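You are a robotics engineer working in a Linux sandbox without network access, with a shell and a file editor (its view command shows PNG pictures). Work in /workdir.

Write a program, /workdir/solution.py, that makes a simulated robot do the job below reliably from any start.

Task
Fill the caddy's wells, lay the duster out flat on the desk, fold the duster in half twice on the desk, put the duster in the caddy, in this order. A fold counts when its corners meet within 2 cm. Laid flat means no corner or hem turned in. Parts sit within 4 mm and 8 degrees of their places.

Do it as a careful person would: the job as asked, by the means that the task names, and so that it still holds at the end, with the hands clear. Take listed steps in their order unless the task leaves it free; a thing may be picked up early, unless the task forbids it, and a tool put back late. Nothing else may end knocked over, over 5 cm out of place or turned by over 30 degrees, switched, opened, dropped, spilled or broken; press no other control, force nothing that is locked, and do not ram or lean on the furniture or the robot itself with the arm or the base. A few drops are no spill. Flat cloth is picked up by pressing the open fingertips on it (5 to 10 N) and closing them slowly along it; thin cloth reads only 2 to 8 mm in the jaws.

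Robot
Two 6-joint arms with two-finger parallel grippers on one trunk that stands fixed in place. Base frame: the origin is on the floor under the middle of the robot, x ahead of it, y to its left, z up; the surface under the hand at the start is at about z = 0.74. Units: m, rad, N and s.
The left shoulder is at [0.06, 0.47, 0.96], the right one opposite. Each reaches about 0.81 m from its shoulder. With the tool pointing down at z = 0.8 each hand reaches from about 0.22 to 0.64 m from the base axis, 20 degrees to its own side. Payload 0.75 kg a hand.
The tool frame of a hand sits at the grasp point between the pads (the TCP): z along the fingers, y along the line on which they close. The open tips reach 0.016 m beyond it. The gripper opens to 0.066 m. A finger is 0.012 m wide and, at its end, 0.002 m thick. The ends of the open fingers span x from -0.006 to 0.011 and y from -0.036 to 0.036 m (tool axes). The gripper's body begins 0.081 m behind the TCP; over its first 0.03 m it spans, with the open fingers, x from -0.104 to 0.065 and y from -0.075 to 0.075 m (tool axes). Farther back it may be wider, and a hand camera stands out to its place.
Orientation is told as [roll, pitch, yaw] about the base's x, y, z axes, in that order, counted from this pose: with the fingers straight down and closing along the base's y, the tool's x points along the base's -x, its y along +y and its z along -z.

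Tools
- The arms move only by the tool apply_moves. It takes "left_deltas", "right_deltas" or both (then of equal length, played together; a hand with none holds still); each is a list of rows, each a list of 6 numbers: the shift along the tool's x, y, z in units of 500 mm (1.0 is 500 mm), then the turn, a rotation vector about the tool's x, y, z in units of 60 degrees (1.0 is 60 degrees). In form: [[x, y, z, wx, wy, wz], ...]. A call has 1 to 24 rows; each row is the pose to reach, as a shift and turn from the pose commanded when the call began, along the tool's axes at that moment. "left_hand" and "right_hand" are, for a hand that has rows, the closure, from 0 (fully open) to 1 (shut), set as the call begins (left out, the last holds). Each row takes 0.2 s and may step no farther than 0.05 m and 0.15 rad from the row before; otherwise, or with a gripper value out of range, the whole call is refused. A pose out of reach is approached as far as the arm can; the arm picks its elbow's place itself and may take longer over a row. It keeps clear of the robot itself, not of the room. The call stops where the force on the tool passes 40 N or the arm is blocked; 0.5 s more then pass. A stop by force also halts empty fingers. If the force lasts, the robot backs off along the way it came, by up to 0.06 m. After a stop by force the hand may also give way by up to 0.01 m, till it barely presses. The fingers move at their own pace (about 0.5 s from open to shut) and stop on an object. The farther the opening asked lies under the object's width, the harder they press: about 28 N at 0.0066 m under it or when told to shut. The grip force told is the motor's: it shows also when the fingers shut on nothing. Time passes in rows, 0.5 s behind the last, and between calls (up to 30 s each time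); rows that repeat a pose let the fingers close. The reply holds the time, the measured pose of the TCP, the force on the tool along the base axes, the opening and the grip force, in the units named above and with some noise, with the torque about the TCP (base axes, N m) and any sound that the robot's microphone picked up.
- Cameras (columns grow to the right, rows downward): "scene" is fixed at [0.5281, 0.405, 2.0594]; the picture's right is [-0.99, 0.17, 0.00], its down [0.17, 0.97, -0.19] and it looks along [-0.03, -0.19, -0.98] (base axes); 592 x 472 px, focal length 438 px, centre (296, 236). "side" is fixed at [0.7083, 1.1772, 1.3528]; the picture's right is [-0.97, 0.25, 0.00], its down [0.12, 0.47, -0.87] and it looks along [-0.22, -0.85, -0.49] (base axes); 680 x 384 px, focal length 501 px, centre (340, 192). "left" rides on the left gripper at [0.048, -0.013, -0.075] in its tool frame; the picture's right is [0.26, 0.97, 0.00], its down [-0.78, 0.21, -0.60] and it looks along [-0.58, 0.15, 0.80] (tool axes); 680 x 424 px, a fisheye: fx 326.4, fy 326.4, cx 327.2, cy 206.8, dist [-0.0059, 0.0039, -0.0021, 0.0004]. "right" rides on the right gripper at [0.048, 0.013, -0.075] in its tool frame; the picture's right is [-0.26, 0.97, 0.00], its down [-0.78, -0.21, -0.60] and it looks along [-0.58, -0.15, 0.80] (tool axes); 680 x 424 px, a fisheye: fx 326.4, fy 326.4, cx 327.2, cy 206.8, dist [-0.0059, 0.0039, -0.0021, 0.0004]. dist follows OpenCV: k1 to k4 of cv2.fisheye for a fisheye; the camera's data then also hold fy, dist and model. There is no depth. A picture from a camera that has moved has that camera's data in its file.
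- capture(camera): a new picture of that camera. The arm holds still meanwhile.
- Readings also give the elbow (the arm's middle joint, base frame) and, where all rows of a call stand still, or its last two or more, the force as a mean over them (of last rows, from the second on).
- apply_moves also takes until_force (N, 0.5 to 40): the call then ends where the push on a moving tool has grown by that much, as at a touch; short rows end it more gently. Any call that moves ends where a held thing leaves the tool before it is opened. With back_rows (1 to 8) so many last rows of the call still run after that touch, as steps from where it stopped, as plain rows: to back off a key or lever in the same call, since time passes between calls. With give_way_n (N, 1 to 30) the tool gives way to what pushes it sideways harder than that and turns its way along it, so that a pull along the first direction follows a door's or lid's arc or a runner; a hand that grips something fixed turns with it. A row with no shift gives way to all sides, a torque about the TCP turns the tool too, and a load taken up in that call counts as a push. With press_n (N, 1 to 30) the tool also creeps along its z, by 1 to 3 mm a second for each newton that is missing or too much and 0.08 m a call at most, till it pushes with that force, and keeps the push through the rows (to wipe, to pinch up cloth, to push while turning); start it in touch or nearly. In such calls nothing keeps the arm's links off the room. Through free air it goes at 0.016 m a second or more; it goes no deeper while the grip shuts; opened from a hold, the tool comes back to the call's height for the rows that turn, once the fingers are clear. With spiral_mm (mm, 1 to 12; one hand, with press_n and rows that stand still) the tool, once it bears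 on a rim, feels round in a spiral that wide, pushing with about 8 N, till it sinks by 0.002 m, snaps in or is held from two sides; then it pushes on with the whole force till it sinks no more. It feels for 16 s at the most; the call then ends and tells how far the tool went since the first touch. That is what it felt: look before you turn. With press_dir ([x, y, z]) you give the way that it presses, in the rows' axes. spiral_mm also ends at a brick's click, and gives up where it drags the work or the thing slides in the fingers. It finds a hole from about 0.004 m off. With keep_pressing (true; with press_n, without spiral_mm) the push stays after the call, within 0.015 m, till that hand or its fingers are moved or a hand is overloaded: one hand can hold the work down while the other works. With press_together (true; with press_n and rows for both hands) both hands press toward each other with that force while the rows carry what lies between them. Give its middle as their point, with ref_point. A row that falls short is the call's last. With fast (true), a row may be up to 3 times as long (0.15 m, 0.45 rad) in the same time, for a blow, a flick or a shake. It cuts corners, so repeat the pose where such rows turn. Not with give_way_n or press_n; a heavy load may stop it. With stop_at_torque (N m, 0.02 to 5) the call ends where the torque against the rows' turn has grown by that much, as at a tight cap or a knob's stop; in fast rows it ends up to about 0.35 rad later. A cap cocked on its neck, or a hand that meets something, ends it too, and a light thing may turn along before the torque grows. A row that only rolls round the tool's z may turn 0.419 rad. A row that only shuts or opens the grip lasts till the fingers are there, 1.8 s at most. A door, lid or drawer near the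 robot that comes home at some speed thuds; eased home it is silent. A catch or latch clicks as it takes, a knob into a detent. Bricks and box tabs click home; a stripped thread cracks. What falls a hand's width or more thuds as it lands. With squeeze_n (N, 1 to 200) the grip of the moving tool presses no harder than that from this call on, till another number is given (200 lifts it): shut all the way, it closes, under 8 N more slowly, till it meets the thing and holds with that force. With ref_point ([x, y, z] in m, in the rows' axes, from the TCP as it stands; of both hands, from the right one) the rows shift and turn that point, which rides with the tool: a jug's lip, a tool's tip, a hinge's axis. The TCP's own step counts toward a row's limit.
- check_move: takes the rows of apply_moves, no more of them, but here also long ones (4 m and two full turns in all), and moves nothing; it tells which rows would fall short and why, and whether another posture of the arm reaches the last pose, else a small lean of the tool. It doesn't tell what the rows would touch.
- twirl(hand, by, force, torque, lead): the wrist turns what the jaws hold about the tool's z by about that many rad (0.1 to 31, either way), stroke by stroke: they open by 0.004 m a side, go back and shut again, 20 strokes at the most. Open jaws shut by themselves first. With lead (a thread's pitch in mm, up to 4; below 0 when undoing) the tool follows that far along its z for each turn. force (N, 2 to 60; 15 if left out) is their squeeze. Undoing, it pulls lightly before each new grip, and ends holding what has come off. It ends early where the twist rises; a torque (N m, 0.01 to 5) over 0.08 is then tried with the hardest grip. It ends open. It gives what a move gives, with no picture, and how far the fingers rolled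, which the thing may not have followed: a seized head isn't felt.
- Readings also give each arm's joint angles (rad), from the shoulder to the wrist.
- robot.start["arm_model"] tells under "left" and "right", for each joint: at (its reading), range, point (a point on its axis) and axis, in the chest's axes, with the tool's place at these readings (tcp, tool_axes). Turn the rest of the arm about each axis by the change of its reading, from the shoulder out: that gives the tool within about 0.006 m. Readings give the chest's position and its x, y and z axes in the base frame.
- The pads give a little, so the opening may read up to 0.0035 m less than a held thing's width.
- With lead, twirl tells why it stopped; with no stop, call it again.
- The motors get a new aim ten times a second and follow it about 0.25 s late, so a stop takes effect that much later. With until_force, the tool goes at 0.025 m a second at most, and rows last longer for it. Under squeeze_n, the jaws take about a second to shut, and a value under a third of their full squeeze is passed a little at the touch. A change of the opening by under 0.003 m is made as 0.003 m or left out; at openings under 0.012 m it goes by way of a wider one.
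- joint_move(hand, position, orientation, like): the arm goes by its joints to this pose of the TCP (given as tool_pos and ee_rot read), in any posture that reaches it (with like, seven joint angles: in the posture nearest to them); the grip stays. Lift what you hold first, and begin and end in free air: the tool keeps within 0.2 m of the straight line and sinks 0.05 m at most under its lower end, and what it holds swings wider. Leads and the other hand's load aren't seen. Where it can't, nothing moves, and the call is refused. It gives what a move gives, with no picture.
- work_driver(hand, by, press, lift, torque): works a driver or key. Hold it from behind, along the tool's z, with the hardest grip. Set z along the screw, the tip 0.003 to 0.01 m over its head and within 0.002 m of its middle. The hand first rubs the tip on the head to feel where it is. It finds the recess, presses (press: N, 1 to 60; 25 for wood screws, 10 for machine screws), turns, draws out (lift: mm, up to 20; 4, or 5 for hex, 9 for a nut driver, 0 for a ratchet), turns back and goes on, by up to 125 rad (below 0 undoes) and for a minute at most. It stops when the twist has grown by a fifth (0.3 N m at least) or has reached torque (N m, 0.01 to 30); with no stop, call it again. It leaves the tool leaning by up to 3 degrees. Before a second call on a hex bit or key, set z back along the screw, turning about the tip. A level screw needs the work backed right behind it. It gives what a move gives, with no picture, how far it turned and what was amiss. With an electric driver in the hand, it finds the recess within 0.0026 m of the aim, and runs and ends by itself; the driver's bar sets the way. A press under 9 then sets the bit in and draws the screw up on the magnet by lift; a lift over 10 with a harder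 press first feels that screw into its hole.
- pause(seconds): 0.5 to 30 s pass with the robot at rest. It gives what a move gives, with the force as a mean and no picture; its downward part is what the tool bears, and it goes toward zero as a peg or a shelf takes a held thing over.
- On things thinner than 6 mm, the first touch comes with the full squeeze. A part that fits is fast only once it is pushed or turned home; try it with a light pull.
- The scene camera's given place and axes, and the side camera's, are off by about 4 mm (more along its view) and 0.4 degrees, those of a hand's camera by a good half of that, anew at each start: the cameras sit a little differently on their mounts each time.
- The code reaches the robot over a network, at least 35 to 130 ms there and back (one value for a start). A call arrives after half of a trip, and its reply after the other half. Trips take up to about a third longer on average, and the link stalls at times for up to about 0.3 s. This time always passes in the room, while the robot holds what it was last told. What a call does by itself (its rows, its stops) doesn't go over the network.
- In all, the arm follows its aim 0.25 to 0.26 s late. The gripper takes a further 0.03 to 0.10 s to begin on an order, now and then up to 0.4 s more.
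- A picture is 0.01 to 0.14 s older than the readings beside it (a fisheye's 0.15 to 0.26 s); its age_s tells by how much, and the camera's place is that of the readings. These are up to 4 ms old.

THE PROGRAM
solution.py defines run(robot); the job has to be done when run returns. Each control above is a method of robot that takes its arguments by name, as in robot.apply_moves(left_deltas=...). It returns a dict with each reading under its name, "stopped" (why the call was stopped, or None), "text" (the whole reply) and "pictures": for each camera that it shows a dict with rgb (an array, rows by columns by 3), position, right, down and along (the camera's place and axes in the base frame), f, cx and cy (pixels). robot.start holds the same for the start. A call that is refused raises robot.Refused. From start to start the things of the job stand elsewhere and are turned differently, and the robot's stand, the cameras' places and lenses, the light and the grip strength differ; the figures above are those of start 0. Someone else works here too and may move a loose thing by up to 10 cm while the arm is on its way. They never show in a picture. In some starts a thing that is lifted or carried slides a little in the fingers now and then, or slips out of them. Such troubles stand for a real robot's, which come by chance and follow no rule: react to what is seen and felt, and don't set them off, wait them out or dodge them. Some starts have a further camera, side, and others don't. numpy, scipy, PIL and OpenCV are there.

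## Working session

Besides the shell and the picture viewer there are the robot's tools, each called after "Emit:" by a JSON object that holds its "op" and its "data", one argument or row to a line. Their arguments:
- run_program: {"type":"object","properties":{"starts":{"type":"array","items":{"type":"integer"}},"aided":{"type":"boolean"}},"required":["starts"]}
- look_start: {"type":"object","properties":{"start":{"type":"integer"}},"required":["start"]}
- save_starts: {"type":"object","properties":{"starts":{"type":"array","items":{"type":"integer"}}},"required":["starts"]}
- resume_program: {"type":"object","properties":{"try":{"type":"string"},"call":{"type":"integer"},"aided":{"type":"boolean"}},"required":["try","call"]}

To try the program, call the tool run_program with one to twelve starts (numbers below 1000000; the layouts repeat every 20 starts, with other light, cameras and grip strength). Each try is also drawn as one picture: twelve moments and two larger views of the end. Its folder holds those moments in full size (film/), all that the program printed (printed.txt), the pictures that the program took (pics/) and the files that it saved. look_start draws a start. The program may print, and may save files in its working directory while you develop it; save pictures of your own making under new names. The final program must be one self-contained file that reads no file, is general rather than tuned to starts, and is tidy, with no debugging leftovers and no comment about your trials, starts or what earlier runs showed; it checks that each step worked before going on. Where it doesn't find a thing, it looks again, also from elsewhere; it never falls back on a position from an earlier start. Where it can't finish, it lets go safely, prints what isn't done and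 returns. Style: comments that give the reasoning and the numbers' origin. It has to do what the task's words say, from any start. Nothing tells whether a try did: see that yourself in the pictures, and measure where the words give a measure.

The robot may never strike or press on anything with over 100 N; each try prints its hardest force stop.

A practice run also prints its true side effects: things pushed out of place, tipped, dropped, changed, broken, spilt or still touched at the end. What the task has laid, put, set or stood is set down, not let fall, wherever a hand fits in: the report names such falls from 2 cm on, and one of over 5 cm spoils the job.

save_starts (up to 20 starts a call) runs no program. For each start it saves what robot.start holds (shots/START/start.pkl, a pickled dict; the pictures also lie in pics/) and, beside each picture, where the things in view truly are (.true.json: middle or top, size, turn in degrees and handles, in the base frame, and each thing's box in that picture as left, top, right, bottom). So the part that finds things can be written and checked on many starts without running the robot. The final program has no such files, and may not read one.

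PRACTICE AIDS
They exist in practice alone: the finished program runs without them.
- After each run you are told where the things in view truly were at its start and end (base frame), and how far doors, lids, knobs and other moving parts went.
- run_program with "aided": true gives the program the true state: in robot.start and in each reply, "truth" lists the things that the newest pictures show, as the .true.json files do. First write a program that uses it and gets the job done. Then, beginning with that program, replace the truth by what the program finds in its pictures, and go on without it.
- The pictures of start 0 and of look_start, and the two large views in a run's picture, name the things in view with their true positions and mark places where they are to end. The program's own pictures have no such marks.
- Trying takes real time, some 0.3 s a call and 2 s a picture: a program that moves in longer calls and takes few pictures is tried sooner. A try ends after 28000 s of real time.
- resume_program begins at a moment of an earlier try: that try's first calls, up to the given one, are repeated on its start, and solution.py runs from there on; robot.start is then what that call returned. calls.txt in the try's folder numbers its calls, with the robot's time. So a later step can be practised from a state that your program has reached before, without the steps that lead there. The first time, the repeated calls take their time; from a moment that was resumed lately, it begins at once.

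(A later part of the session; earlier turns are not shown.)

```bash
cd /workdir; cat src/70_pinch.py src/75_duster.py
```

```text
# ---------------------------------------------------------------------------------------------
# Holding cloth. A hand's state is told as a key: its fingertips' x, y and height over the desk,
# its yaw, and the level rotation vector by which it is swung from hanging straight down.
# ---------------------------------------------------------------------------------------------
TIP = np.array([0.0025, 0, TIP_LENGTH])     # the middle of the fingers' ends, which are 17 mm long
INSET = 0.015                               # a pinch's middle is this far from a corner
LEANS = sorted(np.arange(-0.5, 0.76, 0.05), key=abs)    # beyond these the hand's body meets the desk
HOVER = pose(-UP * 0.07)                    # from here a hand's camera sees the hem sharply


def hand_at(key):
    axes = turn([*key[4:], 0]) @ tool_axes(key[3])
    return pose(key[:3] + UP * (DESK_Z + 0.0085 * abs(axes[2, 0])) - axes @ TIP, axes)


def key_of(hand):
    swing = unit(np.cross(hand[:3, 2], UP)) * np.arccos(np.clip(-hand[2, 2], -1, 1))
    tip = carry(hand, TIP) - UP * (DESK_Z + 0.0085 * abs(hand[2, 0]))
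    return np.r_[tip, heading(-turn(-swing) @ hand[:3, 0]), swing[:2]]


class Pinch:
    """A way to set the open fingers on cloth. As they close, it buckles up between the pads."""

    def __init__(self, middle, inward, opening, step, mark):
        self.middle, self.inward, self.opening = middle, inward, opening
        self.inner, self.outer = (middle + side * inward * opening / 2 for side in (1, -1))
        self.roll = np.arcsin(step / opening)   # the inner finger stands higher by step
        self.mark = mark                    # where the hand's camera is to find the outline
        self.shift = np.zeros(2)            # from the scene camera's cloth to the hand camera's
        self.arm = self.yaw = self.lean = None

    @classmethod
    def at_edge(cls, edge, inward, depth, layers=1, mark=None):
        """One finger bears on the cloth, so deep from its edge, and draws all layers against the
        other, which stands on the desk 11 mm beside it."""
        return cls(edge + inward * (depth - 0.011) / 2, inward, depth + 0.011, 0.001 + layers * 0.0028,
                   edge + 0.008 * inward if mark is None else mark)

    @classmethod
    def ridge(cls, middle, across, mark):
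        """Both fingers bear on the cloth. At this opening they raise only the top layer."""
        return cls(middle, across, 0.042, 0, mark)

    def by(self, arm, yaw, lean):
        pinch = copy.copy(self)
        pinch.arm, pinch.yaw, pinch.lean = arm, yaw, lean
        return pinch

    def hand(self, height):
        axes = turn(np.r_[-left_of(self.inward), 0] * self.roll) @ tool_axes(self.yaw, self.lean)
        return hand_at(np.r_[self.middle + self.shift, height, key_of(pose((0, 0, 0), axes))[3:]])

    def view(self):
        """The hand's pose for a look at the mark. Its camera sees nothing that lies behind it."""
        ahead = toward(self.yaw)
        return shifted(self.hand(0) @ HOVER, np.r_[ahead * min((self.mark - self.middle) @ ahead, 0), 0])

    def in_reach(self, spare=0.0):
        out = np.r_[spare * unit(self.middle - self.arm.shoulder[:2]), 0]
        return self.arm.reaches(*(shifted(hand, out) for hand in (
            self.view(), self.hand(0.02), self.hand(0), self.hand(-0.025))))


class Pincher(Porter):
    doubted = None                          # where the duster lay when a hand's camera missed it

    def plan_pinch(self, arm, ways, ahead=None, solids=()):
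        """The best (cost, Pinch) that this arm can make of the ways (cost, Pinch).
        With ahead, the hand has to face that way."""
        best, solids = (np.inf, None), self.obstacles() + list(solids)
        for (extra, way), side in itertools.product(ways, (-1, 1)):
            yaw = heading(way.inward) + side * np.pi / 2
            if (ahead is not None and toward(yaw) @ ahead <= 0) or desk_margin(self.survey.desk, way.outer) < 0.006:
                continue
            for lean in LEANS:
                pinch = way.by(arm, yaw, lean)
                if pinch.in_reach() and pinch.in_reach(0.006):
                    hands = [pinch.view(), pinch.hand(0.02), pinch.hand(0)]
                    room = clearance(hand_points(pinch.opening), hands, solids)
                    cost = extra + abs(lean) + 0.1 * arm.solve(hands[2])[5] ** 2 + max(0.025 - room, 0) * 40
                    if room > 0.008 and cost < best[0]:
                        best = cost, pinch
                    if room > 0.025:
                        break
        return best

    def plan_corner(self, arm, tip, partner=None, best_way=None):
        """A corner can be taken from any side between its two hems' normals. If the other hand
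        takes a partner, this one faces it, and stays on its own side of the middle between them."""
        ways = []
        for angle in heading(tip.inward) + np.linspace(-np.pi / 4, np.pi / 4, 5):
            along = left_of(toward(angle))
            edge = tip.xy + along * (along @ tip.inward) * np.sqrt(2) * INSET
            cost = 0.5 * abs(wrap(angle - heading(tip.inward if best_way is None else best_way)))
            ways.append((cost, Pinch.at_edge(edge, toward(angle), 0.028)))
        if partner is None:
            return self.plan_pinch(arm, ways)
        ahead = unit(partner.xy - tip.xy)
        beyond = Solid(on_desk([*((tip.xy + partner.xy + ahead) / 2), heading(ahead)]), (1, 1, 1))
        return self.plan_pinch(arm, ways, ahead, [beyond])

    def look_closely(self, arm, place, guess=(0, 0), reach=0.02, drawn=None):
        """How far the outline at a place is from where the scene camera saw it, as this hand has it."""
        shot = self.survey.shoot(arm)
        shot.hide(self.others())
        return shift_seen(shot, self.survey.desk, drawn or self.cloth.drawn, self.cloth.z, place, guess, reach)

    def take(self, *pinches):
        """Pinch the cloth. Tells whether each hand holds it; if not, none does."""
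        self.body.grip({pinch.arm: pinch.opening for pinch in pinches})
        for pinch in pinches:
            self.travel(pinch.arm, pinch.view(), len(pinches) == 1)
            shift = self.look_closely(pinch.arm, pinch.mark)
            if shift is None:
                # The duster may have been moved. If the scene camera denies that, it is believed.
                before, self.doubted = self.doubted, self.cloth.middle
                if before is None or norm(before - self.doubted) > 0.004:
                    return False
            else:
                pinch.shift = shift
            pinch.lean = next((pinch.lean + more for more in LEANS[:9]
                               if pinch.by(pinch.arm, pinch.yaw, pinch.lean + more).in_reach()), None)
            if pinch.lean is None:
                return False
        self.body.settle({pinch.arm: pinch.hand(0.024) for pinch in pinches}, 0.003, 2)
        # An arm yields by about 4.5 mm/N at 1 m from its shoulder. With its friction, the 5 to
        # 10 N that are needed read as 11 N.
        soft = {p.arm: 0.0045 * norm(p.middle - p.arm.shoulder[:2]) ** 2 for p in pinches}
        for step in (0.008, 0.004):         # friction alone may stop a hand on its way down
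            if not self.body.go({p.arm: p.hand(0.006 - 5 * soft[p.arm]) for p in pinches}, step=step, rest=1):
                break
        for _ in range(4):
            if any(abs(arm.force[2] - 11) > 2.5 for arm in soft):
                self.body.press({arm: np.clip((11 - arm.force[2]) * soft[arm], -0.006, 0.01) for arm in soft})
        for _ in range(3):                  # the robot may stop the fingers as they rub on the desk
            if not self.body.grip({arm: 0 for arm in soft}, rows=3, squeeze_n=60) or max(
                    arm.width for arm in soft) < 0.015:
                break
            self.body.press({arm: np.clip((11 - arm.force[2]) * soft[arm], -0.006, 0.015) for arm in soft})
        if self.holding(soft):
            return True
        self.let_go(soft)
        return False

    @staticmethod
    def holding(arms):
        """One layer reads about 2.5 mm, shut empty fingers 0."""
        return all(0.0008 < arm.width < 0.025 for arm in arms)

    def cloth_ways(self, keys, starts, step):
        """The poses through keys for each arm, all reaching them together; a key may leave out the
        swing. Where an arm is too short, its hand swings outward."""
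        tracks = {}
        for arm in keys:
            track = np.vstack([key_of(starts[arm])] + [np.r_[key, 0, 0][:6] for key in keys[arm]])
            out = np.array([heading(key[:2] - arm.shoulder[:2]) for key in track])
            track[:, 3] = out + wrap(track[:, 3] - out)
            track[1:, 3] = np.clip(track[1:, 3], out[1:] - 2.7, out[1:] + 2.7)
            tracks[arm] = track
        steps = np.abs(np.diff(list(tracks.values()), axis=1))
        marks = np.r_[0, np.cumsum(np.maximum(norm(steps[..., :3]) / step, norm(steps[..., 3:]) / 0.12).max(0) + 1e-6)]
        rows, ways = np.linspace(0, marks[-1], int(marks[-1]) + 2)[1:], {}
        for arm, track in tracks.items():
            track = np.array([np.interp(rows, marks, column) for column in track.T]).T
            outward = np.array([[0, 0, 0, 0, *-left_of(unit(key[:2] - arm.shoulder[:2]))] for key in track])
            needs = [next((swing for swing in np.arange(0, 1.6, 0.04) if arm.reaches(hand_at(key + swing * out))), None)
                     for key, out in zip(track, outward)]
            if None in needs:
                return None
            needs = (np.array(needs) - 0.07 * np.abs(rows[:, None] - rows)).max(1)
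            ways[arm] = [hand_at(key) for key in track + needs[:, None] * outward]
            if any(arm.solve(hand) is None for hand in ways[arm]):
                return None
        return ways

    def lead(self, keys, step=0.025, rest=1):
        """Take held cloth through keys. Tells whether it got there with the cloth still held."""
        ways = self.cloth_ways(keys, {arm: arm.pose for arm in keys}, step)
        for _ in range(3 if ways else 0):
            stopped = self.body.follow(ways, rest=rest)
            if not stopped or "force" in stopped or not self.holding(keys):
                return not stopped and self.holding(keys)
            # The robot takes thin cloth that settles in the jaws for lost, and stops.
            row = np.argmin(sum(norm(np.array(way)[:, :3, 3] - arm.pose[:3, 3]) for arm, way in ways.items()))
            ways = {arm: way[row:] for arm, way in ways.items()}
        return False

    def let_go(self, arms, away=(0, 0), rise=0.04):
        """Open a little and rise, drawing away so that the pinched flap sinks outward."""
        self.body.grip({arm: min(arm.width + 0.026, FULL_OPENING) for arm in arms})
        keys = {arm: [key_of(arm.pose)[:4] + [*away, up, 0] for up in (rise, 0.09)] for arm in arms}
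        self.body.follow(self.cloth_ways(keys, {arm: arm.pose for arm in arms}, 0.02)
                         or {arm: line(arm.pose, arm.over(arm.pose, 0.85)) for arm in arms})

    def give_up(self, arms):
        """Bring down what is still held, clear of the caddy, and let it go."""
        holders = [arm for arm in arms if self.holding([arm])]
        for arm in arms:
            if arm not in holders:
                self.let_go([arm])
                self.park(arm)
        keys = {arm: key_of(arm.pose)[:4] for arm in holders}
        if any(key[2] > 0.03 or key[1] < self.flat_y - 0.2 for key in keys.values()):
            middle = np.mean([key[1] for key in keys.values()])
            for arm, (x, y, height, yaw) in keys.items():
                high = max(height, 0.3 * (y < self.flat_y - 0.2))
                y_end = self.flat_y + (y - middle if len(holders) > 1 else 0.1 * arm.side)
                keys[arm] = [[x, y, high, yaw], [0.53, y_end, high, yaw], [0.38, y_end, 0.012, yaw]]
            self.lead(keys)
        if holders:
            self.let_go(holders)


# ---------------------------------------------------------------------------------------------
# Spreading the duster
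# ---------------------------------------------------------------------------------------------
def sides_of(corners):
    return norm(np.roll(corners, -1, 0) - corners)


class Spreader(Pincher):
    def __init__(self, robot):
        super().__init__(robot)
        self.pulled = []                    # the tips that were pulled, so as to try others next
        self.missed = []                    # where the hands have just failed to lift it
        self.areas = []                     # what the duster covered before each move
        self.slid = False                   # whether the last move only slid it
        self.turn_over = False              # whether the next lay is to turn it over

    def see_duster(self, layers=1):
        for _ in range(3):
            self.cloth = Outline(self.overview(), DESK_Z + layers * LAYER)
            if self.cloth.found:
                return
        raise Trouble("the duster isn't to be seen")

    def rectangle_seen(self, most_short=0.02):
        """The duster's corners, from near right on anticlockwise, if its outline has four clean ones."""
        corners, short = self.cloth.quadrangle()
        if corners is None or short.max() > most_short:
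            return None
        return np.roll(corners, -np.argmin(corners.sum(1)), 0)

    def lies_flat(self, slack):
        """A flat duster shows its whole area and sides to within 1.5 % and 9 mm, and blur takes
        11 mm off its corners. A hem or a corner that is turned in takes off more."""
        corners = self.rectangle_seen(0.012)
        return (corners is not None and self.cloth.area > (0.985 - 0.004 * slack) * DUSTER_SIDE ** 2
                and np.abs(sides_of(corners) - DUSTER_SIDE).max() < 0.009 + 0.0017 * slack)

    def slide(self, goal, layers):
        """Draw the duster's middle to a goal with a fingertip. Cloth clings to cloth more than to
        the desk, so all layers come along. A pull in line with the middle doesn't turn it."""
        by, points = goal - self.cloth.middle, self.cloth.points
        spot = points[np.argmax(unit(points - self.cloth.middle) @ by)] - 0.035 * unit(by)
        for arm in sorted(self.body.arms, key=lambda arm: norm(spot + by / 2 - arm.shoulder[:2])):
            yaw, low = heading(spot - arm.shoulder[:2]), layers * 0.002 - 0.0035
            keys = [[*spot, 0.06, yaw], [*spot, low, yaw], [*(spot + by), low, yaw], [*(spot + by), 0.06, yaw]]
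            ways = self.cloth_ways({arm: keys}, {arm: hand_at(np.r_[keys[0], 0, 0])}, 0.01)
            if ways and clearance(hand_points(0), ways[arm], self.obstacles()) > 0.008:
                self.body.grip({arm: 0})
                self.travel(arm, ways[arm][0])
                self.body.follow(ways)
                return True
        return False

    def hems(self):
        """(doubt, tip, next tip) for the stretches of the outline that may be a hem from corner to corner."""
        found = []
        for a, b in itertools.permutations(self.cloth.tips, 2):
            outward, inward = self.cloth.bulge(a, b)
            length = norm(b.xy - a.xy)
            if 0.22 < length < DUSTER_SIDE + 0.02 and outward < 0.035:
                again = sum(norm(tip.xy - before) < 0.04 for tip in (a, b) for before in self.missed)
                found.append((a.flaw + b.flaw + max(0.3 - length, 0) / 0.05 + (outward + inward) / 0.025
                              + 0.7 * again, a, b))
        return found

    def plan_lift(self, most_doubt):
        """(Pinches at the two ends of a hem, the hem's length between them, whether it is on the
        duster's far side), or None."""
        best = (np.inf, None)
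        for doubt, *tips in self.hems():
            right, left = sorted(tips, key=lambda tip: tip.xy[1])
            if doubt < most_doubt and left.xy[1] - right.xy[1] > 0.1:
                across = left_of(unit(tips[1].xy - tips[0].xy))
                plans = [self.plan_corner(arm, tip, other, across)
                         for arm, tip, other in ((self.right, right, left), (self.left, left, right))]
                cost = doubt + 0.5 * (plans[0][0] + plans[1][0])
                if cost < best[0]:
                    # The blurred tips lie about 3 mm inside the true corners.
                    held = [pinch.inner for _, pinch in plans]
                    insets = (held[0] - right.xy - held[1] + left.xy) @ unit(left.xy - right.xy)
                    best = cost, ([pinch for _, pinch in plans], DUSTER_SIDE - insets - 0.006, across[0] < 0)
        return best[1]

    def lift_and_lay(self, pinches, span, is_far):
        """Hang the duster up by a hem, and draw it out as it comes down on the desk.

        A hem that was turned in keeps a curl. If the curl is toward the desk it rolls under again,
        so when a lay has failed the next one turns the duster over. If the hands hold such a hem
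        (it reads as two layers) they lay it at the far side, and the other one comes in reach.
        """
        if not self.take(*pinches):
            self.missed += [pinch.mark for pinch in pinches]
            return
        arms, self.missed = self.body.arms, []
        doubled = max(arm.width for arm in arms) > 0.0046
        outward = doubled or is_far != self.turn_over
        turned = outward != is_far
        self.turn_over = not (outward or turned)

        def keys(*marks):
            return {arm: [[x, self.flat_y + arm.side * span / 2, height, -arm.side * np.pi / 2] for x, height in marks]
                    for arm in arms}

        # When turned over, the pinched flap rolls in unless the cloth is taut and is wiped outward.
        way, start = (1, 0.25) if outward else (-1, 0.66)
        end = 0.585 if outward else 0.32 if turned else self.near_x + 2 * INSET
        lift = keys((0.46, 0.3), (start + 0.08 * way, 0.34), (start, 0.32))
        for arm in arms:
            lift[arm].insert(0, key_of(arm.pose) + [0, 0, 0.08, 0, 0, 0])
        if self.lead(lift, 0.035, rest=3) and self.lead(keys(
                (start + 0.06 * way, 0.265), (start + 0.21 * way, 0.12), (end - 0.04 * way, 0.035), (end, 0.01)), 0.03):
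            self.let_go(arms, (0.028 * way, 0), 0.005) if turned else self.let_go(arms, (0.015 * way, 0))
        else:
            self.give_up(arms)

    def pull_corner(self, height):
        """Pull a tip away from the heap, which draws a hem straight. Lifted high by its top layer
        alone, the duster falls out of its folds. The best place to pull it to is where the right
        hand can take it."""
        goals = np.array([[self.near_x + 0.07, self.flat_y - 0.15], [0.42, 0.5], [0.62, 0.3]])
        options, high = [], height > 0.1
        for tip, (k, goal) in itertools.product(self.cloth.tips, enumerate(goals)):
            pull = min((goal - tip.xy) @ unit(tip.xy - self.cloth.middle), 0.25)
            again = sum(norm(tip.xy - before) < 0.03 for before in self.pulled)
            if pull > 0.03 or high:
                options.append((0.6 * tip.flaw - 8 * pull + (k > 0) + 0.7 * again, tip, goal))
        for _, tip, goal in sorted(options, key=lambda option: option[0]):
            ridges = [(20 * depth, Pinch.ridge(tip.xy + depth * tip.inward, toward(heading(tip.inward) + angle),
                                               tip.xy + 0.008 * tip.inward))
                      for depth in (0.045, 0.075) for angle in np.arange(4) * np.pi / 4]
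            _, pinch = min((self.plan_pinch(arm, ridges) if high else self.plan_corner(arm, tip)
                            for arm in self.body.arms if norm(goal - arm.shoulder[:2]) < 0.68),
                           key=lambda plan: plan[0])
            if pinch:
                self.pulled.append(tip.xy)
                if self.take(pinch):
                    x, y, _, yaw = key_of(pinch.arm.pose)[:4]
                    start = goal + 0.28 * unit([0.47, self.flat_y + 0.05] - goal) if high else np.array([x, y])
                    start -= max(norm(start - pinch.arm.shoulder[:2]) - 0.7, 0) * np.array([0, -pinch.arm.side])
                    end = yaw + wrap(heading(start - goal) - heading(tip.inward))
                    if self.lead({pinch.arm: [[x, y, min(height, 0.34), yaw], [*start, height, yaw],
                                              [*goal, 0.03, end], [*goal, 0.008, end]]}):
                        self.let_go([pinch.arm], 0.015 * unit(goal - start))
                    else:
                        self.give_up([pinch.arm])
                return
        raise Trouble("no hand can take hold of the duster")

    def shake_out(self):
        self.areas.clear()
        self.turn_over = False
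        self.pull_corner(0.4)

    def spread_more(self):
        """Make one move toward a flat duster."""
        share, short = self.cloth.area / DUSTER_SIDE ** 2, self.near_x - self.cloth.points[:, 0].min()
        if self.lies_on_caddy():
            return self.shake_out()
        if share > 0.78 and short > 0.025 and not self.slid:
            self.slid = self.slide(self.cloth.middle + [short + 0.008, 0], 1)
            if self.slid:
                return
        self.slid = False
        self.areas.append(share)
        if len(self.areas) > 2 and share < min(self.areas[-3] + 0.04, 0.7):
            return self.shake_out()
        plan = self.plan_lift(4.2 + 0.4 * len(self.pulled))
        if plan:
            self.lift_and_lay(*plan)
        else:
            self.pull_corner(0.035)

    def spread(self, plan):
        """Lay the duster out flat, so that the next step can be planned; gives that plan. The
        more often it has come close, the less is asked of it."""
        near_misses = 0
        self.pulled, self.missed, self.areas = [], [], []
        for _ in range(25):
            self.see_duster()
            if not self.lies_on_caddy() and self.make_room():
                continue
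            if self.lies_flat(min(near_misses, 4)):
                steps = plan(self.rectangle_seen())
                if steps:
                    return steps
                if not self.slid and self.slide(np.array([self.near_x + 0.008 + DUSTER_SIDE / 2, self.flat_y]), 1):
                    self.slid = True
                    continue
            near_misses += self.lies_flat(7)
            self.spread_more()
        raise Trouble("the duster won't lie flat")
```

```bash
cd /workdir; cat src/65_fill.py src/50_worker.py
```

```text
# ---------------------------------------------------------------------------------------------
# Filling the wells. They leave only 1.2 mm of play and have no chamfer, so each thing is lined up
# in the picture of the hand that holds it.
# ---------------------------------------------------------------------------------------------
BEFORE = pose(-UP * 0.06)                   # the last look before a grasp is from here


class Filler(Porter):
    def examine(self, thing, point):
        """Look closely at a spot. If the thing is there, note how it stands or lies."""
        arm = min(self.body.arms, key=lambda arm: norm(point - arm.shoulder) + 0.25 * (arm is self.left))
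        in_tray = np.all(np.abs(carry(inverse(on_desk(self.survey.caddy)), point)[:2]) < CADDY_SIZE[:2] / 2)
        thing.pose = None
        for back, yaw in ((0.07, 0.0), (0.0, 0.8)):
            shot = self.look(arm, np.r_[point[:2], RIM_Z], back, 0.23, yaw, 12, in_tray)
            if norm(point[:2] - self.well(thing)[:2, 3]) < 0.03 and self.seated(thing, shot):
                return True
            where, share = thing.search(shot, point, DESK_Z + CADDY_FLOOR * in_tray)
            if share > 0.68:
                thing.pose, thing.at_rest = where, True
            if share > 0.68 or share < 0.3:
                break
        return thing.pose is not None

    def take_stock(self):
        """See where everything is, and look closely at what isn't where it was."""
        shot = self.overview()
        for thing in self.things:
            if thing.in_well:
                continue
            spots = thing.spots(shot, self.survey.desk)
            if thing.pose is not None:
                last = carry(thing.pose, thing.parts[0][1].mean(0))
                if any(norm((spot - last)[:2]) < 0.025 for spot in spots[:2]) and thing.at_rest:
                    continue
                spots.insert(1, last)
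            if not any(self.examine(thing, spot) for spot in spots) and not self.hunt(thing):
                raise Trouble(f"the {thing.name} isn't to be seen")

    def hunt(self, thing):
        """Search the desk with the hands' cameras."""
        for arm, x, y in ((self.right, 0.4, -0.4), (self.right, 0.4, -0.1), (self.right, 0.65, -0.25),
                          (self.left, 0.45, 0.15), (self.left, 0.5, 0.45)):
            shot = self.look(arm, np.array([x, y, DESK_Z]), 0.08, 0.42, 0.0)
            if any(self.examine(thing, spot) for spot in thing.spots(shot, self.survey.desk)[:2]):
                return True
            self.park(self.left, self.right)
        return False

    def grasps(self, thing, arm, leans):
        """(cost, grasp in the thing's frame, width there) of all that this arm can do now."""
        solids, found = self.obstacles(thing), []
        for yaw in np.arange(0, 2 * np.pi, np.pi / 12 if thing.is_round else np.pi / 2):
            width = 2 * thing.parts[-1][1][:, 0].max() if thing.is_round else abs(
                left_of(toward(yaw))) @ thing.size[:2]
            points = hand_points(min(width + 0.026, FULL_OPENING))
            for lean, back in itertools.product(leans, (0, 0.008)):
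                grasp = pose(UP * thing.hold, tool_axes(yaw, lean)) @ pose(-UP * back)
                hand = thing.pose @ grasp
                way = [shifted(hand @ BEFORE, UP * 0.03), hand @ BEFORE, between(hand @ BEFORE, hand, 0.5),
                       hand, shifted(hand, UP * 0.03), shifted(hand, UP * 0.06)]
                if hand[2, 2] > -0.45 or abs(hand[2, 1]) > 0.3 or not arm.reaches(*way):
                    continue
                room = min(clearance(points, way, solids), clearance(HAND_BODY, way, [thing, DESK]),
                           clearance(points, [hand], [DESK]) + 0.005)
                if room > 0.005:
                    # After a failure the costs are shuffled, so that another grasp is tried.
                    shuffle = 0.4 * thing.failures * np.sin(7 * len(found) + thing.failures)
                    found.append((self.strain(arm, hand, room) + 0.5 * abs(lean) + 30 * back
                                  + 10 * width + shuffle, grasp, width))
        return sorted(found, key=lambda entry: entry[0])

    @staticmethod
    def strain(arm, hand, room):
        """A pose costs the more, the tighter the room, the straighter the elbow and the farther the
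        wrist is rolled."""
        joints = arm.solve(hand)
        return max(0.02 - room, 0) * 40 + max(0.75 - joints[2], 0) + 0.05 * joints[5] ** 2

    def way_between(self, arm, thing, grasp, hand, goal, least=0.01):
        """The lowest clear way for a held thing: if it slips out, it doesn't fall far."""
        points = np.vstack([hand_points(0.04), thing.filling(inverse(grasp))])
        for z in (RIM_Z + 0.018, 0.84, 0.88):
            ends = [arm.over(end, z + end[2, 3] - thing.filling(end @ inverse(grasp))[:, 2].min())
                    for end in (hand, goal)]
            if ends[0] is None or ends[1] is None:
                return None
            way = arm.arc(*ends, step=0.025)
            if clearance(points, way, self.obstacles(thing) + [DESK]) > least:
                return line(hand, ends[0], 0.015) + way + line(ends[1], goal, 0.02)
        return None

    def plan_move(self, thing, goals, leans):
        """The cheapest (arm, grasp, width, goal) that takes a thing to one of the (cost, pose)."""
        solids, plans = self.obstacles(thing), []
        for arm in self.body.arms:
            near = [(cost, goal) for cost, goal in goals if norm((goal[:3, 3] - arm.shoulder)[:2]) < 0.76]
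            for cost, grasp, width in self.grasps(thing, arm, leans)[:40] if near else []:
                if plans and cost > min(plan[0] for plan in plans) + 0.2:
                    break
                for extra, goal in near:
                    way = [shifted(goal @ grasp, UP * z) for z in (0.05, 0.025, 0)]
                    if arm.reaches(*way):
                        room = min(clearance(hand_points(width + 0.012), way, solids) + 0.006,
                                   clearance(HAND_BODY, way, solids + [DESK]))
                        if room > 0.005:
                            plans.append((cost + extra + self.strain(arm, way[-1], room), arm, grasp, width, goal))
        for _, arm, grasp, width, goal in sorted(plans, key=lambda plan: plan[0])[:30]:
            if self.way_between(arm, thing, grasp, thing.pose @ grasp, shifted(goal @ grasp, UP * 0.05)):
                return arm, grasp, width, goal
        return None

    def plan_to_well(self, thing, leans):
        yaws = np.arange(0, 2 * np.pi, np.pi / 12 if thing.is_round else np.pi)
        return self.plan_move(thing, [(0, twisted(self.well(thing), yaw)) for yaw in yaws], leans)

    def plan_to_desk(self, thing):
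        """To a free spot in easy reach of the right hand, clear of where the caddy may turn."""
        desk = self.survey.desk
        spots = lattice((0.29, -0.6, DESK_Z), (0.56, 0.06, DESK_Z), 0.03)
        room = np.min([solid.distance(spots + UP * 0.02) for solid in self.others(thing)]
                      + [norm(spots[:, :2] - self.survey.caddy[:2]) - 0.21,
                         (DESK_SIZE / 2 - np.abs(spots[:, :2] - desk[:2])).min(1) + 0.02]
                      + [norm(spots[:, None, :2] - self.cloth.points).min(1)] * self.cloth.found, 0)
        out = norm((spots - self.right.shoulder)[:, :2])
        costs = 3 * norm(spots - thing.pose[:3, 3]) + 30 * np.maximum(0.09 - room, 0)
        costs[(room < 0.055) | (out < 0.3) | (out > EASY_REACH - 0.02)] = np.inf
        best = [k for k in np.argsort(costs) if np.isfinite(costs[k])]
        return self.plan_move(thing, [(costs[k], pose(spots[k], about_z(yaw))) for k in best[:6] + best[6::5]
                                      for yaw in np.arange(0, 2 * np.pi, np.pi / 4)],
                              np.arange(-1.2, 1.3, 0.15))

    def pick(self, arm, thing, grasp, width):
        """Tells whether the thing is in the fingers."""
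        self.body.grip({arm: min(width + 0.026, FULL_OPENING)})
        self.travel(arm, thing.pose @ grasp @ BEFORE)
        for before in (True, False):
            shot = self.survey.shoot(arm)
            shot.hide(self.others(thing))
            where, share = thing.fit_resting(shot, thing.pose, 30 if before else 12)
            moved = gap(where, thing.pose)[0]
            if share < 0.55 or not arm.reaches(where @ grasp):
                thing.pose = None
                return False
            # The play in the gears shifts camera and fingers alike, so aim by the picture.
            thing.pose, aim = where, arm.pose @ inverse(self.survey.hand(shot)) @ where @ grasp
            if before and moved > 0.004:
                self.body.go({arm: aim @ BEFORE})
            self.body.settle({arm: aim}, 0.0015, 2, step=0.02)
        self.body.grip({arm: 0}, rows=2, squeeze_n=200)
        if thing.name == "dry sponge":
            thing.squash = 1 + np.abs(grasp[:3, 1]).round() * (arm.width / width - 1)
        thing.held, thing.held_width, thing.at_rest = inverse(grasp), arm.width, False
        return arm.width > 0.3 * width

    def see_held(self, arm, thing, shot):
        """Where the held thing is. It may have slid or swung between the pads."""
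        if arm.width < 0.5 * thing.held_width:
            return None
        shot.hide(self.others(thing))
        hand, best = self.survey.hand(shot), (None, 0.45)
        for slide, swing in [(0, 0)] + list(itertools.product((0, 0.008, 0.018, 0.03), (0, 0.2, -0.2))):
            where, share = thing.fit(shot, hand @ nudge([0, 0, slide, 0, swing, 0]) @ thing.held, hand,
                                     (0.004, 0.002, 0.004, 0.015, 0.05, 0.02), 20, 0.18)
            best = max(best, (where, share), key=lambda fit: fit[1])
            if best[1] > 0.8:
                break
        if best[0] is not None:
            thing.pose, thing.held = best[0], inverse(hand) @ best[0]
        return best[0]

    def bring(self, arm, thing, goal):
        """Carry the held thing to a pose. Tells whether it is still in the fingers."""
        grasp = inverse(thing.held)
        way = (self.way_between(arm, thing, grasp, arm.pose, goal @ grasp)
               or self.way_between(arm, thing, grasp, arm.pose, goal @ grasp, 0.0))
        stopped = self.body.follow({arm: way}, rest=1) if way else "no way"
        thing.pose = arm.pose @ thing.held
        return not stopped and arm.width > 0.5 * thing.held_width

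    def aim_held(self, arm, thing, seen, goal, z):
        """The tool pose that stands the held thing upright over its goal, with its foot at z."""
        spin = heading((seen[:3, :3] @ goal[:3, :3].T)[:2, 0])
        goal = twisted(goal, spin if thing.is_round else np.pi * np.round(spin / np.pi))
        return shifted(goal, UP * (z - goal[2, 3])) @ inverse(seen) @ arm.pose

    def insert(self, arm, thing):
        """From just over its well, put the held thing in. Tells whether it went down all the way."""
        for attempt in range(4):
            for step in range(6):
                shot = self.see_caddy(arm, 0.001 if step else 0.003)
                seen = self.see_held(arm, thing, shot)
                if seen is None or not shot.fitted:
                    return False
                aim = self.aim_held(arm, thing, seen, self.well(thing), RIM_Z + 0.005)
                miss = carry(aim @ inverse(arm.pose), carry(seen, block(thing.size * [0.7, 0.7, 0]))) - carry(
                    seen, block(thing.size * [0.7, 0.7, 0]))
                if not arm.reaches(aim) or norm(miss).max() > 0.04:
                    return False
                if norm(miss[:, :2]).max() < 0.0006 + 0.0002 * step and norm(miss).max() < 0.004:
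                    break
                self.body.sink(arm, aim)
            down = shifted(aim, -UP * 0.016)
            self.body.follow({arm: line(aim, down, 0.004)}, rest=1)
            if arm.pose[2, 3] < down[2, 3] + 0.005:
                thing.in_well = True
                floor = self.aim_held(arm, thing, arm.pose @ thing.held, self.well(thing), DESK_Z + CADDY_FLOOR)
                floor = shifted(down, UP * (floor[2, 3] - down[2, 3] - 0.001))
                self.body.follow({arm: line(down, floor, 0.007)}, rest=1)
                seen = self.see_held(arm, thing, self.survey.shoot(arm))
                if seen is None or seen[2, 3] < DESK_Z + CADDY_FLOOR + 0.012:
                    return True             # if it has left the fingers, it can only have gone down
                thing.in_well = False
            self.body.sink(arm, aim)
        return False

    def release(self, arm, thing, width):
        self.body.grip({arm: min(width + 0.012, FULL_OPENING)}, rows=2)
        thing.squash = np.ones(3)
        self.rise(arm, arm.pose[2, 3] + 0.06)

    def seated(self, thing, shot):
        """Note whether a hand's picture shows the thing down in its well."""
        shot.hide(self.others(thing))
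        thing.in_well, well = True, self.well(thing)
        where, share = thing.fit(shot, well, shifted(well, UP * 0.02), (0.002, 0.002, 0.002, 0.02, 0.02, 0.03), 12)
        thing.in_well = share > 0.6 and gap(where, well)[0] < 0.012
        return thing.in_well

    def set_down(self, arm, thing, width, goal):
        """Stand the held thing on the desk."""
        if self.bring(arm, thing, shifted(goal, UP * 0.015)):
            seen = self.see_held(arm, thing, self.survey.shoot(arm))
            seen = thing.pose if seen is None else seen
            aim = self.aim_held(arm, thing, seen, twisted(goal, heading(seen[:2, 0]) - heading(goal[:2, 0])), DESK_Z)
            self.body.go({arm: shifted(aim, UP * 0.006)}, step=0.01)
            self.body.go({arm: shifted(aim, -UP * 0.002)}, step=0.004, rest=1)
        thing.pose = arm.pose @ thing.held
        self.release(arm, thing, width)

    def move_thing(self, thing, plan, to_well):
        arm, grasp, width, goal = plan
        stood = thing.pose
        if not self.pick(arm, thing, grasp, width):
            self.release(arm, thing, FULL_OPENING)
        elif not to_well:
            self.set_down(arm, thing, width, goal)
        elif self.bring(arm, thing, shifted(goal, UP * 0.05)) and self.insert(arm, thing):
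            self.release(arm, thing, width)
            self.seated(thing, self.see_caddy(arm, 0.002))
        elif arm.width > 0.5 * thing.held_width:
            self.set_down(arm, thing, width, stood)
        else:
            self.release(arm, thing, width)
            thing.pose = None

    def filling_place(self, limit):
        """Where the caddy should stand so that the right hand has no farther than limit to go."""
        def cost_of(places):
            wells = spots_of(places, [WELLS[thing.name][0] for thing in self.things if not thing.in_well])
            out = norm(wells - self.right.shoulder[:2]).max(1)
            return (np.where(out > limit, np.inf, np.maximum(out - EASY_REACH, 0) / 0.04)
                    + np.minimum(self.hindrance(places), 2))
        return self.caddy_goal(cost_of)

    def next_move(self):
        """(thing, plan, whether it goes into its well), or None."""
        loose = [thing for thing in self.things if not thing.in_well]
        # The hand's camera sees the foot of what it holds only at leans from 0 to about 0.35.
        moves = [(thing, (0, 0.15, 0.3)) for thing in loose]
        # If nothing can go in from where it is, stand aside what hems the caddy in, lies or is far off.
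        moves += [(thing, None) for thing in sorted(loose, key=self.off_caddy)
                  if self.off_caddy(thing) < 0.25 or thing.pose[2, 2] < 0.9
                  or norm((thing.pose[:3, 3] - self.right.shoulder)[:2]) > EASY_REACH]
        for thing, leans in moves + [(thing, (-0.15, 0.45, 0.6)) for thing in loose]:
            plan = self.plan_to_well(thing, leans) if leans else self.plan_to_desk(thing)
            if plan:
                return thing, plan, bool(leans)
        return None

    def off_caddy(self, thing):
        return norm(thing.pose[:2, 3] - self.survey.caddy[:2])

    def fill_wells(self):
        limit, placed = EASY_REACH + 0.045, False
        for _ in range(20):
            self.take_stock()
            if all(thing.in_well for thing in self.things):
                return
            goal = None if placed else self.filling_place(limit)
            if goal is not None:
                placed = True
                if np.any(goal != self.survey.caddy):
                    self.slide_caddy(goal, 0.02)
                    continue
            move = self.next_move()
            if move:
                self.move_thing(*move)
                move[0].failures += not move[0].in_well
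            if not move or (move[0].failures % 3 == 2 and not move[0].in_well):
                limit, placed = limit - 0.025, False
        raise Trouble("not all things could be put in their wells")


# ---------------------------------------------------------------------------------------------
# Getting about and looking
# ---------------------------------------------------------------------------------------------
CLEAR_Z = 0.93                              # empty fingers pass over the tallest thing (0.86) here


class Worker:
    def __init__(self, robot):
        self.body = Body(robot)
        self.survey = Survey(self.body)
        self.left, self.right = self.body.arms
        self.things = the_things()
        self.cloth = None                   # the duster's outline, as last seen
        self.home = None                    # where the caddy was found

    def well(self, thing):
        """The pose that a thing has in its well."""
        return on_desk(self.survey.caddy) @ pose([*WELLS[thing.name][0], CADDY_FLOOR])

    def others(self, but=None):
        """The things whose places are known; those in wells go with the caddy."""
        for thing in self.things:
            if thing.in_well and thing is not but:
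                thing.pose = self.well(thing)
        return [thing for thing in self.things if thing is not but and thing.pose is not None]

    def obstacles(self, but=None):
        return self.others(but) + [STAND] + [
            Solid(on_desk(self.survey.caddy) @ pose([*middle, 0]), (*size, CADDY_SIZE[2])) for middle, size in CADDY_PARTS]

    def rise(self, arm, z=CLEAR_Z):
        """Go straight up. If the robot is in its own way, go by the joints, and end upright."""
        target = arm.over(arm.pose, z)
        if arm.pose[2, 3] < z - 0.015 and (target is None or self.body.go({arm: target}, step=0.04)):
            place = arm.pose[:3, 3]
            targets = [arm.over(pose(place, tool_axes(yaw)), z)
                       for yaw in (heading(-arm.pose[:3, 0]), heading(place - arm.shoulder))]
            for target in targets:
                if target is not None and arm.pose[2, 3] < z - 0.03:
                    self.body.swing(arm, target)

    def travel(self, arm, target, alone=True):
        """Take an empty hand to a pose, over everything on the desk."""
        if alone:
            self.park(self.left if arm is self.right else self.right)
        over = arm.over(target, CLEAR_Z)
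        self.rise(arm)
        self.body.swing(arm, target if over is None else over)
        self.body.go({arm: target}, rest=1)

    def park(self, *arms):
        """Fold the arms over the stand, where they hide nothing from the scene camera."""
        for arm in arms:
            home = pose([0.13, 0.23 * arm.side, 1.08], tool_axes(-2.2 * arm.side))
            if gap(arm.pose, home)[0] > 0.05:
                self.rise(arm, 1.0)
                self.body.swing(arm, home)

    def gaze(self, arm, eye, target, yaw):
        """The tool pose that has its camera at eye and shows target just above the fingers."""
        axes = tool_axes(yaw)
        free_view = axes @ unit(np.array([-0.3, 0.08 * arm.side, 0.95]))
        sight = unit(np.asarray(target) - eye)
        axes = turn(unit(np.cross(free_view, sight)) * np.arccos(free_view @ sight)) @ axes
        return pose(eye - axes @ self.survey.mounts[arm][:3, 3], axes)

    def look(self, arm, target, back, height, yaw, reach=12, with_caddy=False):
        """Take a picture of a point with a hand's camera, from so far back toward the shoulder
        (more, if the arm needs it) and so high over it. Yaw counts from the arm's own heading."""
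        out = heading(np.asarray(target) - arm.shoulder)
        for more in np.arange(0, 0.7, 0.02):
            eye = target + np.r_[-(back + more) * toward(out), height]
            view = self.gaze(arm, eye, target, out + yaw)
            if arm.reaches(view):
                break
        self.travel(arm, view)
        shot = self.survey.shoot(arm)
        shot.hide(self.others())
        shot.fitted = self.survey.fit(shot, reach, with_caddy)
        return shot

    def see_caddy(self, arm, doubt):
        """Take a hand's picture and fit the caddy to it, which may be off by about doubt."""
        shot = self.survey.shoot(arm)
        shot.hide(self.others())
        self.survey.loosen(doubt)
        shot.fitted = self.survey.fit(shot, 12, least=0.7)
        if not shot.fitted:
            self.survey.loosen(0.005)
            shot.fitted = any(self.survey.fit(shot, reach, least=least)
                              for reach, least in ((30, 0.7), (12, 0.42), (30, 0.42)))
        return shot

    def overview(self):
        """With the arms out of the way, see where the caddy and the duster are now."""
        self.park(self.left, self.right)
        shot = self.survey.shoot()
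        shot.hide([thing for thing in self.others() if thing.in_well])
        for doubt, reach in ((0.003, 6), (0.02, 12)):
            self.survey.loosen(doubt)
            if self.survey.fit(shot, reach, least=0.7):
                break
        else:
            self.find_caddy()
        shot.hide([])
        self.cloth = Outline(shot)
        return shot

    def find_caddy(self):
        """Find the caddy anew, with nothing taken for granted about its place."""
        self.park(self.left, self.right)
        for _ in range(3):
            if self.survey.find_caddy(self.survey.shoot()):
                return
        raise Trouble("the caddy isn't to be seen")

    def calibrate(self):
        """Show the caddy and the desk's edges to each hand from postures that differ in all joints."""
        self.park(self.left, self.right)
        self.survey.find_desk(self.survey.shoot())
        self.find_caddy()
        views = {self.right: ((0.12, 0.36, 0.0), (0.05, 0.3, 1.0), (0.28, 0.27, -0.2), (0.05, 0.3, -1.0)),
                 self.left: ((0.25, 0.38, 0.0), (0.3, 0.27, -0.5), (0.2, 0.3, 0.7))}
        for arm, looks in views.items():
            fitted = 0
            for back, height, yaw in looks:
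                middle = np.r_[self.survey.caddy[:2], DESK_Z + CADDY_SIZE[2]]
                fitted += self.look(arm, middle, back, height, yaw, 20 if fitted else 45, True).fitted
            if fitted < 2:
                raise Trouble(f"the {arm.name} hand's camera doesn't make out the caddy")
            if arm is self.left:            # its own part of the desk, too
                corner = carry(on_desk(self.survey.desk), DESK_CORNERS[3] + [0.15, -0.15, 0])
                self.look(arm, np.maximum(corner, [0.4, 0.45, 0]), 0.0, 0.36, 1.4, 20)
            self.park(arm)
        self.home = self.survey.caddy
```

```bash
cd /workdir; cat src/60_caddy.py; cat dev/ed.py; cat dev/build.py
```

```text
# ---------------------------------------------------------------------------------------------
# Shifting the caddy. Its wells may lie beyond the arms' reach, and it may stand where the hands
# need room for the duster. It is slid by a wall of its tray, and put back in the end.
# ---------------------------------------------------------------------------------------------
WALL_GRIPS = ([(x, -0.1363, 0.0) for x in (-0.07, 0, 0.07)]         # x, y and the wall's heading
              + [(x, y, np.pi / 2) for x in (-0.1233, 0.1233) for y in (-0.09, -0.04, 0.005)])
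WALL_OPENING = 0.032
RUN_UP = 0.275                              # from the folded duster's middle to the tray's
EASY_REACH = 0.6                            # from the shoulder, with the fingers straight down


def spots_of(places, points):
    """Where points of the caddy are when it stands at each of these (x, y, yaw)."""
    spots = np.exp(1j * places[:, 2:]) * (np.asarray(points) @ [1, 1j])
    return np.stack([spots.real, spots.imag], -1) + places[:, None, :2]


def room_at(places, points):
    """How far the nearest of these points is from the caddy at each of these places."""
    local = ((points @ [1, 1j]) - (places[:, :2] @ [1, 1j])[:, None]) * np.exp(-1j * places[:, 2:])
    out = np.abs(np.stack([local.real, local.imag], -1)) - CADDY_SIZE[:2] / 2
    return (norm(np.maximum(out, 0)) + np.minimum(out.max(-1), 0)).min(1)


def tray_lines(places):
    """The tray's middle, and the way along its length that leads to the right."""
    ways = toward(places[:, 2]).T
    return spots_of(places, [TRAY_MIDDLE])[:, 0], ways * np.where(ways[:, 1:] < 0, 1, -1)


class Porter(Worker):
    @property
    def flat_y(self):
        """The duster is laid out where both hands reach it, with room for the caddy on its right."""
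        return np.clip(self.survey.desk[1] - DESK_SIZE[1] / 2 + 0.46, 0.125, 0.17)

    @property
    def near_x(self):
        """The flat duster's near hem, with room before it for a finger on the desk, and for a hand."""
        return max(self.survey.desk[0] - DESK_SIZE[0] / 2 + 0.03, 0.32)

    def caddy_goal(self, cost_of):
        """The best place that the caddy can be slid to without touching anything (or None).

        A cost of 1 is worth 0.1 m or 45 degrees of sliding, and so is sliding it at all.
        """
        now, desk = self.survey.caddy, self.survey.desk
        moves = lattice((-20, -20, -18), (20, 20, 18), 1) * [0.02, 0.02, np.pi / 18]
        corners = spots_of(now + moves, rectangle((0, 0), CADDY_SIZE[:2])) - desk[:2]
        # It may jut out a little over the desk's right end; the wall behind it mustn't touch.
        fits = ((corners > -DESK_SIZE / 2 - [0, 0.07]) & (corners < DESK_SIZE / 2 - 0.01)).all((1, 2))
        fits &= corners[..., 0].min(1) + desk[0] > STAND_FRONT + 0.03
        fits &= self.holdable(now + moves, [self.right], EASY_REACH - 0.015)
        cost = cost_of(now + moves) + np.where(
            moves.any(1), np.where(fits, 1, np.inf) + norm(moves[:, :2]) / 0.1 + np.abs(moves[:, 2]) / 0.8, 0)
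        order = np.argsort(cost)[:min(4000, np.isfinite(cost).sum())]
        points = [thing.filling(thing.pose)[:, :2] for thing in self.others() if not thing.in_well]
        points = np.vstack(points + [self.cloth.points[::10] if self.cloth.found else np.zeros((1, 2))])
        points = np.unique(np.round(points / 0.008), axis=0) * 0.008
        if not len(order):
            return None
        # It strays by up to 2 cm from its way, so nothing may come nearer than it is or than that.
        ways = [now + part * moves[order] for part in np.linspace(0, 1, 13)]
        room = np.min([np.where(self.holdable(places, self.body.arms, EASY_REACH + 0.04 * (k < 5)),
                                room_at(places, points), -1) for k, places in enumerate(ways)], 0)
        room[~moves[order].any(1)] = 1
        cost = cost[order] + np.where(room < min(0.02, room_at(now[None], points)[0] - 0.002), np.inf,
                                      np.maximum(0.045 - room, 0) / 0.025)
        return now + moves[order[cost.argmin()]] if np.isfinite(cost.min()) else None

    @staticmethod
    def holdable(places, arms, reach):
        grips = spots_of(places, np.array(WALL_GRIPS)[:, :2])
        return np.min([norm(grips - arm.shoulder[:2]).min(1) for arm in arms], 0) < reach

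    def hindrance(self, places):
        """The cost of having the caddy at these places while the hands work on the duster.

        The hands need room beside its right hem, and more at the far corner, where they lean over.
        The filled wells stand higher than the tray. The folded duster is to be drawn into the tray
        along its length, from a place within reach.
        """
        right = self.flat_y - DUSTER_SIDE / 2
        hem = lattice((0.28, right), (0.7, right + 0.2), 0.04)
        corner = np.array([[0.56, right - 0.04]])
        wells = spots_of(places, [middle for middle, _ in WELLS.values()])
        tray, way = tray_lines(places)
        start, end = tray - RUN_UP * way, norm(tray + 0.06 * way - self.right.shoulder[:2])
        lacks = [(0.055 - room_at(places, hem)) / 0.006, (0.08 - room_at(places, corner)) / 0.04,
                 (wells[..., 1].max(1) - right + 0.145) / 0.012, (0.16 - norm(wells - corner).min(1)) / 0.03,
                 (end - 0.52) / 0.03, (end - 0.57) / 0.01, (0.3 - end) / 0.02,
                 (start[:, 0] - 0.5) / 0.015, (self.near_x + 0.04 - start[:, 0]) / 0.01, (way[:, 1] + 0.6) / 0.03,
                 -desk_margin(self.survey.desk, wells.mean(1)) / 0.005]     # it might tip off the desk
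        return np.maximum(lacks, 0).sum(0)

    def make_room(self):
        """Shift the caddy if that pays. Tells whether it did."""
        now = self.survey.caddy
        goal = self.caddy_goal(self.hindrance) if self.hindrance(now[None])[0] > 1.5 else None
        if goal is None or np.all(goal == now):
            return False
        self.slide_caddy(goal)
        return True

    def wall_grip(self, places):
        """The arm and the grip (in the caddy's frame) that last longest along these places."""
        move, options = places[-1] - places[0], []
        twist = 0.7 * np.clip(move[2] / 0.3, -1, 1)
        things = [(thing.in_well, thing) for thing in self.others()]
        for arm, (x, y, along), flip, lean in itertools.product(
                self.body.arms, WALL_GRIPS, (0, np.pi), (0, 0.25, -0.25, 0.5, -0.5)):
            grip = pose([x, y, CADDY_SIZE[2] - 0.003], tool_axes(along + flip, lean))
            first = on_desk(places[0]) @ grip
            if not arm.reaches(shifted(first, UP * 0.05), first):
                continue
            count, last = 0, first
            for place in places:
                hands = [twisted(on_desk(place) @ grip, twist * part) for part in (0, 1)]
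                back = on_desk(self.survey.caddy) @ inverse(on_desk(place))     # for what rides along
                points = hand_points(WALL_OPENING)
                if not arm.reaches(last, *hands) or clearance(points, hands, [STAND]) < 0.01 or any(
                        clearance(points, [back @ hand if rides else hand for hand in hands], [thing]) < 0.008
                        for rides, thing in things):
                    break
                count, last = count + 1, hands[0]
            # The grip is little more than a pivot: it does best in line with the way, and pulling.
            lever = about_z(places[0][2])[:2, :2] @ [x, y]
            strain = abs(lever @ left_of(move)) * 30 - lever @ move[:2] * 10
            options.append((-count + abs(lean) + strain + 0.3 * (lean < 0), count, arm, grip))
        options = [option for option in options if option[1] > 1]
        return min(options, key=lambda option: option[0])[1:] if options else None

    def route(self, goal):
        """The places on the way to a goal. If the hands can't pass the caddy on along the straight
        way, and nothing is left on the desk, the way is bowed toward the robot."""
        now = self.survey.caddy
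        move = goal - now
        clear = all(thing.in_well for thing in self.things) and self.lies_in_tray()
        for bow in (0, 0.04, 0.08, 0.12, 0) if clear else (0,):
            count = int(np.ceil(max((norm(move[:2]) + bow) / 0.03, abs(move[2]) / 0.17))) + 1
            places = rest = np.array([now + part * move - [bow * np.sin(np.pi * part), 0, 0]
                                      for part in np.linspace(0, 1, count)])
            while clear and len(rest) > 1 and (choice := self.wall_grip(rest)):
                rest = rest[choice[0] - 1:]
            if len(rest) == 1:
                break
        return places

    def lies_on_caddy(self):
        """Whether any of the duster does."""
        return self.cloth.found and room_at(self.survey.caddy[None], self.cloth.points)[0] < -0.01

    def lies_in_tray(self):
        """Whether all of the duster does."""
        if not self.cloth.found:
            return False
        spots = (self.cloth.points - self.survey.caddy[:2]) @ about_z(self.survey.caddy[2])[:2, :2]
        return np.all(np.abs(spots - TRAY_MIDDLE) < TRAY_SIZE / 2 + 0.004)

    def stroke(self, goal):
        """Slide the caddy toward a place as far as one grip allows."""
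        now, places = self.survey.caddy, self.route(goal)
        choice = self.wall_grip(places)
        if choice is None:
            raise Trouble("no hand can take hold of the caddy")
        count, arm, grip = choice
        self.body.grip({arm: WALL_OPENING})
        self.travel(arm, shifted(on_desk(now) @ grip, UP * 0.05))
        if not self.see_caddy(arm, 0.004).fitted or norm(self.survey.caddy - now) > 0.06:
            return
        self.body.settle({arm: shifted(on_desk(self.survey.caddy) @ grip, UP * 0.025)}, 0.002)
        self.body.go({arm: on_desk(self.survey.caddy) @ grip}, step=0.015, rest=1)
        if arm.pose[2, 3] < RIM_Z + 0.006:  # else a finger has come down on the wall
            self.body.grip({arm: 0}, rows=2, squeeze_n=200)
            self.drag_caddy(arm, grip, list(places[1:count]) + [places[count - 1]] * 3)
        self.body.grip({arm: WALL_OPENING})
        self.rise(arm, RIM_Z + 0.06)

    def drag_caddy(self, arm, grip, places):
        """The pads are narrow, so the caddy turns only once the hand is twisted well ahead of it."""
        twist, along = 0.0, unit(np.cross(UP, grip[:3, 1]))
        for place in places:
            hand = twisted(on_desk(place) @ grip, twist)
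            if not arm.reaches(arm.pose, hand) or arm.width < 0.001:
                return
            stopped = self.body.go({arm: hand}, step=0.015, rest=1)
            # Guess its place from where the hand is, and let the scene camera correct that.
            yaw = place[2] - 0.3 * (place[2] - self.survey.caddy[2])
            self.survey.reset("caddy", np.r_[(arm.pose[:3, 3] - about_z(yaw) @ grip[:3, 3])[:2], yaw],
                              [0.01, 0.01, 0.1])
            shot = self.survey.shoot()
            shot.hide(self.others())
            if not self.survey.fit(shot, 12) or (stopped and "force" in stopped):
                return
            slid = carry(inverse(on_desk(self.survey.caddy)), arm.pose[:3, 3]) - grip[:3, 3]
            miss = wrap(place[2] - self.survey.caddy[2])
            if norm(slid) > 0.025 or abs(miss) > 0.35 or (np.all(place == places[-1]) and abs(miss) < 0.035):
                return
            place_along = along * (slid @ along)
            grip, twist = shifted(grip, 0.7 * place_along), np.clip(twist + 1.2 * miss, -0.9, 0.9)

    def slide_caddy(self, goal, within=0.012):
        """The goal's yaw tells the way round. Tells whether the caddy got there."""
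        turned_so_far = self.survey.caddy[2]
        for strokes in range(8):
            turned_so_far += wrap(self.survey.caddy[2] - turned_so_far)
            move = np.r_[goal[:2] - self.survey.caddy[:2], goal[2] - turned_so_far]
            there = norm(move[:2]) < within and abs(move[2]) < 6 * within
            if there or strokes == 7:
                return there
            self.stroke(self.survey.caddy + move)
            self.overview()


def twisted(where, angle):
    return pose(where[:3, 3], about_z(angle) @ where[:3, :3])


def sub(f,a,b):
    s=open(f).read(); assert a in s,(f,a); open(f,'w').write(s.replace(a,b))
def cut(f,a,b,new):
    s=open(f).read(); i=s.index(a); j=s.index(b,i) if b else len(s); open(f,'w').write(s[:i]+new+s[j:])
import sys,glob
src=''.join(open(f).read() for f in sorted(glob.glob('/workdir/src/*.py')))
open('/workdir/dev/sol.py','w').write(src.rstrip()+'\n')
if len(sys.argv)>1:
    src+='\n'+open('/workdir/dev/logger.py').read()+''.join('\n'+open(f).read() for f in sys.argv[1:])+'\nrun=logged(run)\n'
open('/workdir/solution.py','w').write(src.rstrip()+'\n')
compile(src,'solution.py','exec')
```

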